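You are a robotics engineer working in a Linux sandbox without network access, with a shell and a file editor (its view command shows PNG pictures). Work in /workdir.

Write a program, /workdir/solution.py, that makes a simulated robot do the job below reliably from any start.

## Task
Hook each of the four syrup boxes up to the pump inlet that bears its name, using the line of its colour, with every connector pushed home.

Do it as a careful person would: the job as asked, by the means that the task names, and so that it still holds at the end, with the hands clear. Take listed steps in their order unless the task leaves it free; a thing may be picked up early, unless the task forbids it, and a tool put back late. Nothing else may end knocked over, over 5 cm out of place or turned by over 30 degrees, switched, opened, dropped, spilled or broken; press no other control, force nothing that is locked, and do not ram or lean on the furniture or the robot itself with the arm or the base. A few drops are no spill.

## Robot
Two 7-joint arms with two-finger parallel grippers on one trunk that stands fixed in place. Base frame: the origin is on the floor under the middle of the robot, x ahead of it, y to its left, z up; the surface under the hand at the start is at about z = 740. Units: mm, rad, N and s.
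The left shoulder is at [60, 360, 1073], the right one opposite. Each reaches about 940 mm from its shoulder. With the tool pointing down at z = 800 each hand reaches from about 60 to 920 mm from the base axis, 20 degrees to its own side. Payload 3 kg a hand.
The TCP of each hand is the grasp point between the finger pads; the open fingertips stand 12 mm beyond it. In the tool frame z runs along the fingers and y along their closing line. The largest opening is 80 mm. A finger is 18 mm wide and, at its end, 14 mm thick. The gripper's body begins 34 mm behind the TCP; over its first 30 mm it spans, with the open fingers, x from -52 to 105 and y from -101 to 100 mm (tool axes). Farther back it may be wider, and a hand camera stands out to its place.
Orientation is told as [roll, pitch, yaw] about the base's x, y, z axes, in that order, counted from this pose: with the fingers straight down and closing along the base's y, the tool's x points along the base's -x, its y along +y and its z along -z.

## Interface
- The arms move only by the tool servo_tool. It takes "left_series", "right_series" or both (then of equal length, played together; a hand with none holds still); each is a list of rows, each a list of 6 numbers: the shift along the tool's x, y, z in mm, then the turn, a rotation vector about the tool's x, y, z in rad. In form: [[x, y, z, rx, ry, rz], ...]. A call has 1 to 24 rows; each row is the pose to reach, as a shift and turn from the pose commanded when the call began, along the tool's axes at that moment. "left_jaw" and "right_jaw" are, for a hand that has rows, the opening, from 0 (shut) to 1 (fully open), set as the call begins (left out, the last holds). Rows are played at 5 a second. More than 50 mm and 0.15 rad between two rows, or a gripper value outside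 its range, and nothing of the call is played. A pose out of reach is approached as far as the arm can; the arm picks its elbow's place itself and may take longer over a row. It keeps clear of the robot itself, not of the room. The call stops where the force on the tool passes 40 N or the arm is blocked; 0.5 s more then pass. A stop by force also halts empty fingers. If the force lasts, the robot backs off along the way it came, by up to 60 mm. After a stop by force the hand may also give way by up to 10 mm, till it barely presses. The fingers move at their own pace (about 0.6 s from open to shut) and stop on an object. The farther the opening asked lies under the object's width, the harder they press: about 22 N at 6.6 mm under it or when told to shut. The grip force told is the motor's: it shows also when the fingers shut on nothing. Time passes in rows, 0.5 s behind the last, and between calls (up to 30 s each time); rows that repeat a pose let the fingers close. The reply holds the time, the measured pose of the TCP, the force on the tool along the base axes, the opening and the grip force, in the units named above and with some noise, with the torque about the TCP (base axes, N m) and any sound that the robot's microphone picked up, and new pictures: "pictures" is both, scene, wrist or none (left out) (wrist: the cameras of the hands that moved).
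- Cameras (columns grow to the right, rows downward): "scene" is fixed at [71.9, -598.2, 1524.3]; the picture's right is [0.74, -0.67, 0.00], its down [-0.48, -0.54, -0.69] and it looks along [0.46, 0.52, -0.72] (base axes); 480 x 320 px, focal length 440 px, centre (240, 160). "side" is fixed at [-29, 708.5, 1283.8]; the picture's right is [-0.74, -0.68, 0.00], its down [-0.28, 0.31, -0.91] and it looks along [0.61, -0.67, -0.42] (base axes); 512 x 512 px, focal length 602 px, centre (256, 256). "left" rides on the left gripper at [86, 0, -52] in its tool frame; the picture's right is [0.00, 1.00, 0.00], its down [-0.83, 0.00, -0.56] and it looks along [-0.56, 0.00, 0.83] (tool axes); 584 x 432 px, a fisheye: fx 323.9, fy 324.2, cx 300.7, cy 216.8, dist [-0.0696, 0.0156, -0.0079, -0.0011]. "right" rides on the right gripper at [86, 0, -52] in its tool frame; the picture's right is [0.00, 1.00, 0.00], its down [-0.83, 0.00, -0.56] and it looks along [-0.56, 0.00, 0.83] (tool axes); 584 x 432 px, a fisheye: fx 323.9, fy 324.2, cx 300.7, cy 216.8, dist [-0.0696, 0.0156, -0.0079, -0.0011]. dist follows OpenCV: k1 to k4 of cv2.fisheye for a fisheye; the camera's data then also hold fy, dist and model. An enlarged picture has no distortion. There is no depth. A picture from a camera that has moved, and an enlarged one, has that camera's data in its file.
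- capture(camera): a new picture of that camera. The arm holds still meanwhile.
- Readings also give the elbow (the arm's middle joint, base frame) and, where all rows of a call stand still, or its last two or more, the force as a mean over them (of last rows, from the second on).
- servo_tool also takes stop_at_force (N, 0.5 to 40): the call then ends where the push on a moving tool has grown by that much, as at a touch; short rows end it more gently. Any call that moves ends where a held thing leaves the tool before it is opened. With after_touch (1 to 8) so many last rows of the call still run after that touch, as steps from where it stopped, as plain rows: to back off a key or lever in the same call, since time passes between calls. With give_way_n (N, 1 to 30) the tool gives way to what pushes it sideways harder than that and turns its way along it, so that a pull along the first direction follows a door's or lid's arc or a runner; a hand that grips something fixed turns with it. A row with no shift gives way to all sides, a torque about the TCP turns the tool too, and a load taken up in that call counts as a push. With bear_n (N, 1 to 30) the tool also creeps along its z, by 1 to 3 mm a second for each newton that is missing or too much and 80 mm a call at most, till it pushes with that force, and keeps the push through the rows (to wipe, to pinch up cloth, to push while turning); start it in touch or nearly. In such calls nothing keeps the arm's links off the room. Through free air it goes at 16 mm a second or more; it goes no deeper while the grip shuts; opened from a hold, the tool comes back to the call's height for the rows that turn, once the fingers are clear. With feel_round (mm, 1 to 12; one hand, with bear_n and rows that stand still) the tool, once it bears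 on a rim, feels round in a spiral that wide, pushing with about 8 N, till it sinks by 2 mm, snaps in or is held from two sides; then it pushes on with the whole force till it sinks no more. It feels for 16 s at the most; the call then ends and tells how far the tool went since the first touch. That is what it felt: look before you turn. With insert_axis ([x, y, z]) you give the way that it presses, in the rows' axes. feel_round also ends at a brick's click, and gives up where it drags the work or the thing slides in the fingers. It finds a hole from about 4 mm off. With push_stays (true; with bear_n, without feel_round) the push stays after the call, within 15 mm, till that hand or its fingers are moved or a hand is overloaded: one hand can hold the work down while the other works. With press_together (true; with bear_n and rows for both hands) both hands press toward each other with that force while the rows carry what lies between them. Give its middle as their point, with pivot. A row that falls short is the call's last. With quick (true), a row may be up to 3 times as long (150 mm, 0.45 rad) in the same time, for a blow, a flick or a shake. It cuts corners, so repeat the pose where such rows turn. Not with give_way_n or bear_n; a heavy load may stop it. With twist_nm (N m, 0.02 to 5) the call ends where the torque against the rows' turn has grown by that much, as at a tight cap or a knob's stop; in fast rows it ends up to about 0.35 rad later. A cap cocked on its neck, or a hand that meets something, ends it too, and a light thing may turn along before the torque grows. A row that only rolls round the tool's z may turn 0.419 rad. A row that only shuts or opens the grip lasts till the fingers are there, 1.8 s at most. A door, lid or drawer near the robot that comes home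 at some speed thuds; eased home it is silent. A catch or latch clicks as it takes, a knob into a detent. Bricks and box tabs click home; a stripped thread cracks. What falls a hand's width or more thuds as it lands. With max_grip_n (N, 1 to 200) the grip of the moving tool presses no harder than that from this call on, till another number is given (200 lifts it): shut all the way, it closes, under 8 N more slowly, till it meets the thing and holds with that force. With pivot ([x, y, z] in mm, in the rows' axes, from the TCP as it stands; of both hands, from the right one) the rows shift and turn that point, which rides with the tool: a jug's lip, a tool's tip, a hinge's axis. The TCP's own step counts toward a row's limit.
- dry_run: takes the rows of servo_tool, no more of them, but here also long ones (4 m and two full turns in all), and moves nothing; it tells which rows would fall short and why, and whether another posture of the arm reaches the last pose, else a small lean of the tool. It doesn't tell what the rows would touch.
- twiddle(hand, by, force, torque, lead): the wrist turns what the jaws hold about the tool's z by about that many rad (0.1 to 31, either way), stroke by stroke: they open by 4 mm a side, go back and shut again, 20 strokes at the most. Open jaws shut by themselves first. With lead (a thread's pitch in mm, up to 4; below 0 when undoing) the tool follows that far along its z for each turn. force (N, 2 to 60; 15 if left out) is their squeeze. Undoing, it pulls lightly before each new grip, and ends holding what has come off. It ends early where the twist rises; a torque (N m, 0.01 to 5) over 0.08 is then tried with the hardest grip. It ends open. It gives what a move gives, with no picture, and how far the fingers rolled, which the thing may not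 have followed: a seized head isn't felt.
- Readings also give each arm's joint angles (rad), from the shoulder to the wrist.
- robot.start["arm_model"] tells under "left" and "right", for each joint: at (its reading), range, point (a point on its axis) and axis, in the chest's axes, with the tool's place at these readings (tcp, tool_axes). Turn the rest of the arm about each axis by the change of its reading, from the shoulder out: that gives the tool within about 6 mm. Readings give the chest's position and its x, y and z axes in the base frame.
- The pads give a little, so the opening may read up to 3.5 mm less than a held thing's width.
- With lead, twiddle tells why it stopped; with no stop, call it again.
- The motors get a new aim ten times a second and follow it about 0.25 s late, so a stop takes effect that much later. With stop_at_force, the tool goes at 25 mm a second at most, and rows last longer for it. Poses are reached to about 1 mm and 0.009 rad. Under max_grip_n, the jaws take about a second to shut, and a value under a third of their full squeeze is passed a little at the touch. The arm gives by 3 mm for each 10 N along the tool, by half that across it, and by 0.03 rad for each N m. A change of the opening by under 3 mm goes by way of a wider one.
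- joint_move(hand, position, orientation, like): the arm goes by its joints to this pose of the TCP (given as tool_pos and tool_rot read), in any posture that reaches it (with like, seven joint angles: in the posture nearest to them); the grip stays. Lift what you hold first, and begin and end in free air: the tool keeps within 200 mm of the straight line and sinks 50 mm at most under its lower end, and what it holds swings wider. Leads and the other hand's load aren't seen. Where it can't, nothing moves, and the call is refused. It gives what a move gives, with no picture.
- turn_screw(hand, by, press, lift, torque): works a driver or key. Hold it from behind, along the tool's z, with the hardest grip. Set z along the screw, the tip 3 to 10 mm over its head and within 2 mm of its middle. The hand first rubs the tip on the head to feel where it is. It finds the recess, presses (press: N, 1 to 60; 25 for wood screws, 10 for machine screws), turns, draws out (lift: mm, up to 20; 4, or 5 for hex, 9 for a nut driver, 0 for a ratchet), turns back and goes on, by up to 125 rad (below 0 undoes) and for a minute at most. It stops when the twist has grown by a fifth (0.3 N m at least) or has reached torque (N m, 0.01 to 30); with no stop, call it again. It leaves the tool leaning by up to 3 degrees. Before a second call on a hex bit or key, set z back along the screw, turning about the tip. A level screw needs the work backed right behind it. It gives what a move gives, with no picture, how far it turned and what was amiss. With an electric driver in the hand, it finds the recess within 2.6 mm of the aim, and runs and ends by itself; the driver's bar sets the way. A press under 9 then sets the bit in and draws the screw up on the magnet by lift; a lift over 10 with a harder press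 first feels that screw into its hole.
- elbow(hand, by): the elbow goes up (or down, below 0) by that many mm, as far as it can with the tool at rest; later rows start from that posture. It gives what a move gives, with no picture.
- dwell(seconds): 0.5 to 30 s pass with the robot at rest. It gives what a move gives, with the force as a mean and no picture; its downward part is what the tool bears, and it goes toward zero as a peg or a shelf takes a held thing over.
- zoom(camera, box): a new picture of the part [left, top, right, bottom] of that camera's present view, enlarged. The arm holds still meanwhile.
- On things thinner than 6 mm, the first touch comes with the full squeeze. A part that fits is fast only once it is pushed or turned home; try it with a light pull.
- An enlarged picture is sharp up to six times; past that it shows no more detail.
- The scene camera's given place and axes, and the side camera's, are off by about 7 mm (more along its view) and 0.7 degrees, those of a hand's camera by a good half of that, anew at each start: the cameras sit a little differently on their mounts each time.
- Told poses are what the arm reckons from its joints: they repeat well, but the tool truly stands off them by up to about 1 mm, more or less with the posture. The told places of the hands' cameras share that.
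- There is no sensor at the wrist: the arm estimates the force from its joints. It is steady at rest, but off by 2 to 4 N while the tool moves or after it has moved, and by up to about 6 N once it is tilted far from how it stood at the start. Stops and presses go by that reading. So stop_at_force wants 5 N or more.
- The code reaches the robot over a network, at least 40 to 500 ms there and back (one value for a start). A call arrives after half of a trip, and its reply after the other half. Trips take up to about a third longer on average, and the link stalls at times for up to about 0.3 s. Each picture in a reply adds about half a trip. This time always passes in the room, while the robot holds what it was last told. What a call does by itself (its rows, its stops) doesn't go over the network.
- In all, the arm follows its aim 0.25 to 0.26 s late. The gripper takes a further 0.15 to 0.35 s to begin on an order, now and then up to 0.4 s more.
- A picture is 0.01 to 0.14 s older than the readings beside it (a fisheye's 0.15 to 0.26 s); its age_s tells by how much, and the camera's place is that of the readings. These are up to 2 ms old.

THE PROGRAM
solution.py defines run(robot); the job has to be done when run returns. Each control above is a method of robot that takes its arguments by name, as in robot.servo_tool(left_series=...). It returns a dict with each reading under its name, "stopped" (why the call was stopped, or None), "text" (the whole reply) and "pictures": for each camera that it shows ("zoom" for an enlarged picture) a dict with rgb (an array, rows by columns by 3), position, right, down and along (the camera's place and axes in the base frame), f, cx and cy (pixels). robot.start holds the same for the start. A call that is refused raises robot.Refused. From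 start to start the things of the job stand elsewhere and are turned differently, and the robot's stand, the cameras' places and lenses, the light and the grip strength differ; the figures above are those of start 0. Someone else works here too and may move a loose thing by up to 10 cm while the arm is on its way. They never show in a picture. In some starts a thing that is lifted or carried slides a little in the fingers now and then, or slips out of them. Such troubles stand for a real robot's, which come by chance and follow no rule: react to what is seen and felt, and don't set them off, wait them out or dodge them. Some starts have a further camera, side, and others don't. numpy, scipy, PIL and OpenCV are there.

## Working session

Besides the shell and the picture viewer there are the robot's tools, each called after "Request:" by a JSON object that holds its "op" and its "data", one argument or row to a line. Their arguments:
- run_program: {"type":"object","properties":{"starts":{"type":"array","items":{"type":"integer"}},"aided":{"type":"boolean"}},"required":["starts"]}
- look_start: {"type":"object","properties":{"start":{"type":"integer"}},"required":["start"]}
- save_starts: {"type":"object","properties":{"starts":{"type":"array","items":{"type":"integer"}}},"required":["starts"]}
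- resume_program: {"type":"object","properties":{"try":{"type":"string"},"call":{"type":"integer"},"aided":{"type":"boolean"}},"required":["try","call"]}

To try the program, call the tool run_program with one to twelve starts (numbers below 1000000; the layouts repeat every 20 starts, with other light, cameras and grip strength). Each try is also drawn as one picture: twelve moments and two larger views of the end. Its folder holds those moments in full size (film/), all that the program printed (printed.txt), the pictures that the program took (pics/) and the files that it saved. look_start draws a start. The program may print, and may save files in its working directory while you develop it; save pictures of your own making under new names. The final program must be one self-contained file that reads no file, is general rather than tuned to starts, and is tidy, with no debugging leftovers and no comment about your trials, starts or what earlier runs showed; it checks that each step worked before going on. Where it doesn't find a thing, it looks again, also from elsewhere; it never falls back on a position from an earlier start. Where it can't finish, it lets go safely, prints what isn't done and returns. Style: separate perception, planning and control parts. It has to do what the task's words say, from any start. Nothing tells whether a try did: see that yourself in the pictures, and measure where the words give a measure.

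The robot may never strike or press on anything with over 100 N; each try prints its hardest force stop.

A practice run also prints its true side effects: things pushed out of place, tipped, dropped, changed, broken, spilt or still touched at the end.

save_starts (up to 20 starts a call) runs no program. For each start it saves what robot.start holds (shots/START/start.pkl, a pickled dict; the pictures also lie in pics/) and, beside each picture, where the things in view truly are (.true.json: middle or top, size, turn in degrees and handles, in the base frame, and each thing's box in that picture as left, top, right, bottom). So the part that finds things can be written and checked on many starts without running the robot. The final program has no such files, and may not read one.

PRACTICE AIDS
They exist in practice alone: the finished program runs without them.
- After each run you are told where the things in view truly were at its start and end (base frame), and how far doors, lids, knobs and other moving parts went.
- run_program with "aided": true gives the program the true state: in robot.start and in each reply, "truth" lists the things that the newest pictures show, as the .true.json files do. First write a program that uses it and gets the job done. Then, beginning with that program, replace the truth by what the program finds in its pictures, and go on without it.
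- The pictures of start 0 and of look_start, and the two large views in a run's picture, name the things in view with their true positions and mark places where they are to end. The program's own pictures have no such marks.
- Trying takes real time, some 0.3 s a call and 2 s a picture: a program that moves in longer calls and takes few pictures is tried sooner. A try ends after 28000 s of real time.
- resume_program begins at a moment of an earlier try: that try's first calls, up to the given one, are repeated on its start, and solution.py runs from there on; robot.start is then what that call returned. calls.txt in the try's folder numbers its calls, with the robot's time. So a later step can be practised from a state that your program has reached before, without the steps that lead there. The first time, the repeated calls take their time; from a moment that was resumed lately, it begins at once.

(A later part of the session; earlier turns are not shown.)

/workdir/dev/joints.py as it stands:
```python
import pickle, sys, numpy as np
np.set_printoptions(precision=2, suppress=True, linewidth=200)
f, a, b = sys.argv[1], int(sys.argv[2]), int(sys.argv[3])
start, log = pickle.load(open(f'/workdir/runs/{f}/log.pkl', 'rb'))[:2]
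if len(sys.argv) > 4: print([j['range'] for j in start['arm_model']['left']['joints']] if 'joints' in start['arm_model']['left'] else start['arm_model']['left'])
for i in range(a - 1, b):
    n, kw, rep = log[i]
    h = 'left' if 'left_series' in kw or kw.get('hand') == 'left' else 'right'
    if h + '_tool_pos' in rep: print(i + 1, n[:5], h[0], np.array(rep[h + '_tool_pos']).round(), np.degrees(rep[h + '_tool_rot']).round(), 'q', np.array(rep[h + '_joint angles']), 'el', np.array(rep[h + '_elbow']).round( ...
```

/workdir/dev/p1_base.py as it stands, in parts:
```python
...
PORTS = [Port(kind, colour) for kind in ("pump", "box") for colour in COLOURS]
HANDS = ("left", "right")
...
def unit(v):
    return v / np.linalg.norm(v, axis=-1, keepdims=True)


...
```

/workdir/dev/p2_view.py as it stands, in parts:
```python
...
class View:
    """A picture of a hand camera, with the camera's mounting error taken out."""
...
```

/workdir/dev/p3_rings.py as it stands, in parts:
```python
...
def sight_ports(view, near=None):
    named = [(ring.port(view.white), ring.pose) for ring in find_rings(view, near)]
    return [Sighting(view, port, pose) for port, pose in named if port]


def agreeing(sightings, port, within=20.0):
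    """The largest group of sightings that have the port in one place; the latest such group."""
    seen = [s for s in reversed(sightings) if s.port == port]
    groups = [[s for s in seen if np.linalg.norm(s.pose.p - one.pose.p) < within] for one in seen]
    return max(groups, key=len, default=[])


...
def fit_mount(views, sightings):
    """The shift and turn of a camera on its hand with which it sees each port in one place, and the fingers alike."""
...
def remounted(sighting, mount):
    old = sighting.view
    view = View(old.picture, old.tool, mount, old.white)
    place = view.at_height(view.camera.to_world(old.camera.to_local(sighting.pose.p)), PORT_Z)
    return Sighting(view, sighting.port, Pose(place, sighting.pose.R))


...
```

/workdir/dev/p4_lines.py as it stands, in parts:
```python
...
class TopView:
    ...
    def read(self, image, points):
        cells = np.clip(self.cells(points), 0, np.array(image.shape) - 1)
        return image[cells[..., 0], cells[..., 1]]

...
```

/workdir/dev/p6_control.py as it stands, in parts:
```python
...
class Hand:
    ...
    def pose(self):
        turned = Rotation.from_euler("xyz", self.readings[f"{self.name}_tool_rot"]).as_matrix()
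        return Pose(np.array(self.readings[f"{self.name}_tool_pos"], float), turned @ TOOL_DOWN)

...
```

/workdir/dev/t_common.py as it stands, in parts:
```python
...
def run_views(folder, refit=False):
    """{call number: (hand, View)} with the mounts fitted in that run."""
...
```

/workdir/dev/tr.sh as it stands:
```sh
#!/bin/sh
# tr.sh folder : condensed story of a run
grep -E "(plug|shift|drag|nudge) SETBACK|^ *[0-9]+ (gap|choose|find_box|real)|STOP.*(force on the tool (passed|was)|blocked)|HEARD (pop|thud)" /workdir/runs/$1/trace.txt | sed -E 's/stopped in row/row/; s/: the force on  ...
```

View /workdir/runs/015_start37/film.png

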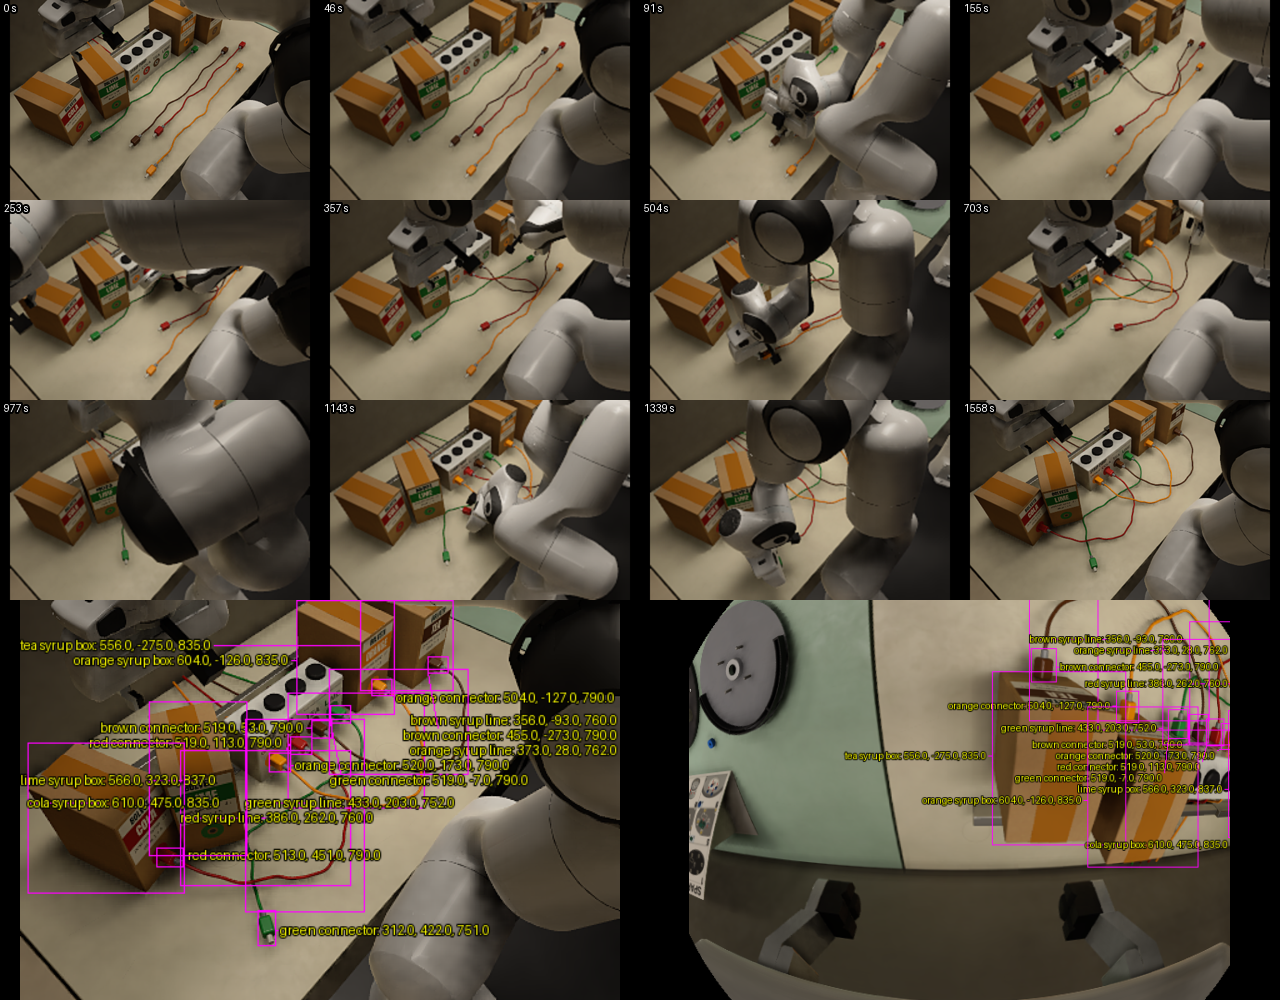

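```bash
cd /workdir/dev; cat > t42.py <<'EOF'
exec(open('/workdir/dev/t_common.py').read())
np.set_printoptions(precision=1, sign=' ')
for f in sys.argv[1:]:
    V = run_views(f); S = []
    for h in HANDS:
        vs = [View(v.picture, v.tool, np.zeros(6), v.white) for k,(hh,v) in sorted(V.items())[:8] if hh==h]
        seen = sum((sight_ports(v) for v in vs), []); m = fit_mount(vs, seen)
        S += [remounted(s, m) for s in seen]
    out = []
    for port in PORTS:
        g = agreeing(S, port)
        rays = [unit(s.pose.p - s.view.camera.p) for s in g]
        A = np.array([np.eye(3) - np.outer(r, r) for r in rays])
        p = np.linalg.solve(A.sum(0), sum(a @ s.view.camera.p for a, s in zip(A, g)))
        out.append('%s%s %d %.1f(%.1f)' % (port.kind[0], port.colour[0], len(g), p[2] - 790, np.sqrt(np.linalg.inv(A.sum(0))[2,2])))
    print(f[-2:], ' '.join(out))
EOF
python3 t42.py 015_start37 015_start22 015_start21 015_start24 015_start20 015_start31 013_start11 013_start0 013_start2 013_start8
```

```text
37 pg 8 0.5(0.5) pb 8 0.4(0.5) pr 7 0.6(0.6) po 6 0.5(0.7) bg 2 4.3(1.4) bb 3 -0.1(1.0) br 3 -0.2(1.5) bo 7 0.1(0.6)
22 pg 7 -0.1(0.6) pb 8 -0.0(0.5) pr 8 0.0(0.5) po 8 0.2(0.5) bg 6 0.4(0.6) bb 4 -0.1(1.0) br 4 -0.5(1.0) bo 6 -0.4(0.7)
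21 pg 8 -0.2(0.6) pb 8 -0.1(0.6) pr 7 0.1(0.6) po 6 0.2(0.7) bg 2 -0.2(1.5) bb 4 -0.1(0.8) br 4 -1.0(1.1) bo 6 -0.5(0.8)
24 pg 8 -0.0(0.5) pb 8 0.0(0.5) pr 7 0.2(0.6) po 7 0.3(0.6) bg 5 0.3(0.7) bb 3 0.2(1.0) br 2 0.1(1.5) bo 6 -0.4(0.6)
20 pg 7 -1.2(0.6) pb 7 -1.0(0.6) pr 6 -0.8(0.6) po 7 -0.5(0.6) bg 7 -0.4(0.6) bb 7 -1.9(0.6) br 5 -0.0(0.8) bo 7 -1.5(0.6)
31 pg 8 -0.5(0.5) pb 8 -0.5(0.5) pr 8 -0.4(0.5) po 8 -0.3(0.5) bg 5 -0.3(0.7) bb 6 -1.0(0.7) br 4 0.0(1.0) bo 6 -0.9(0.6)
11 pg 8 1.2(0.5) pb 8 1.1(0.5) pr 8 1.1(0.5) po 8 1.1(0.5) bg 5 0.7(0.7) bb 6 1.4(0.7) br 4 0.2(1.0) bo 6 1.2(0.6)
t0 pg 7 -0.1(0.6) pb 7 -0.1(0.6) pr 8 -0.1(0.5) po 7 0.0(0.6) bg 7 -0.1(0.6) bb 7 0.3(0.6) br 6 -0.1(0.7) bo 7 -0.1(0.6)
t2 pg 7 1.1(0.6) pb 8 0.7(0.5) pr 8 0.7(0.5) po 8 0.7(0.5) bg 5 0.3(0.7) bb 4 0.4(1.0) br 4 -0.5(1.0) bo 6 1.1(0.7)
t8 pg 8 0.3(0.5) pb 8 0.4(0.5) pr 8 0.4(0.5) po 8 0.6(0.5) bg 7 0.6(0.6) bb 5 -0.0(0.8) br 5 0.5(0.8) bo 6 0.1(0.7)
```

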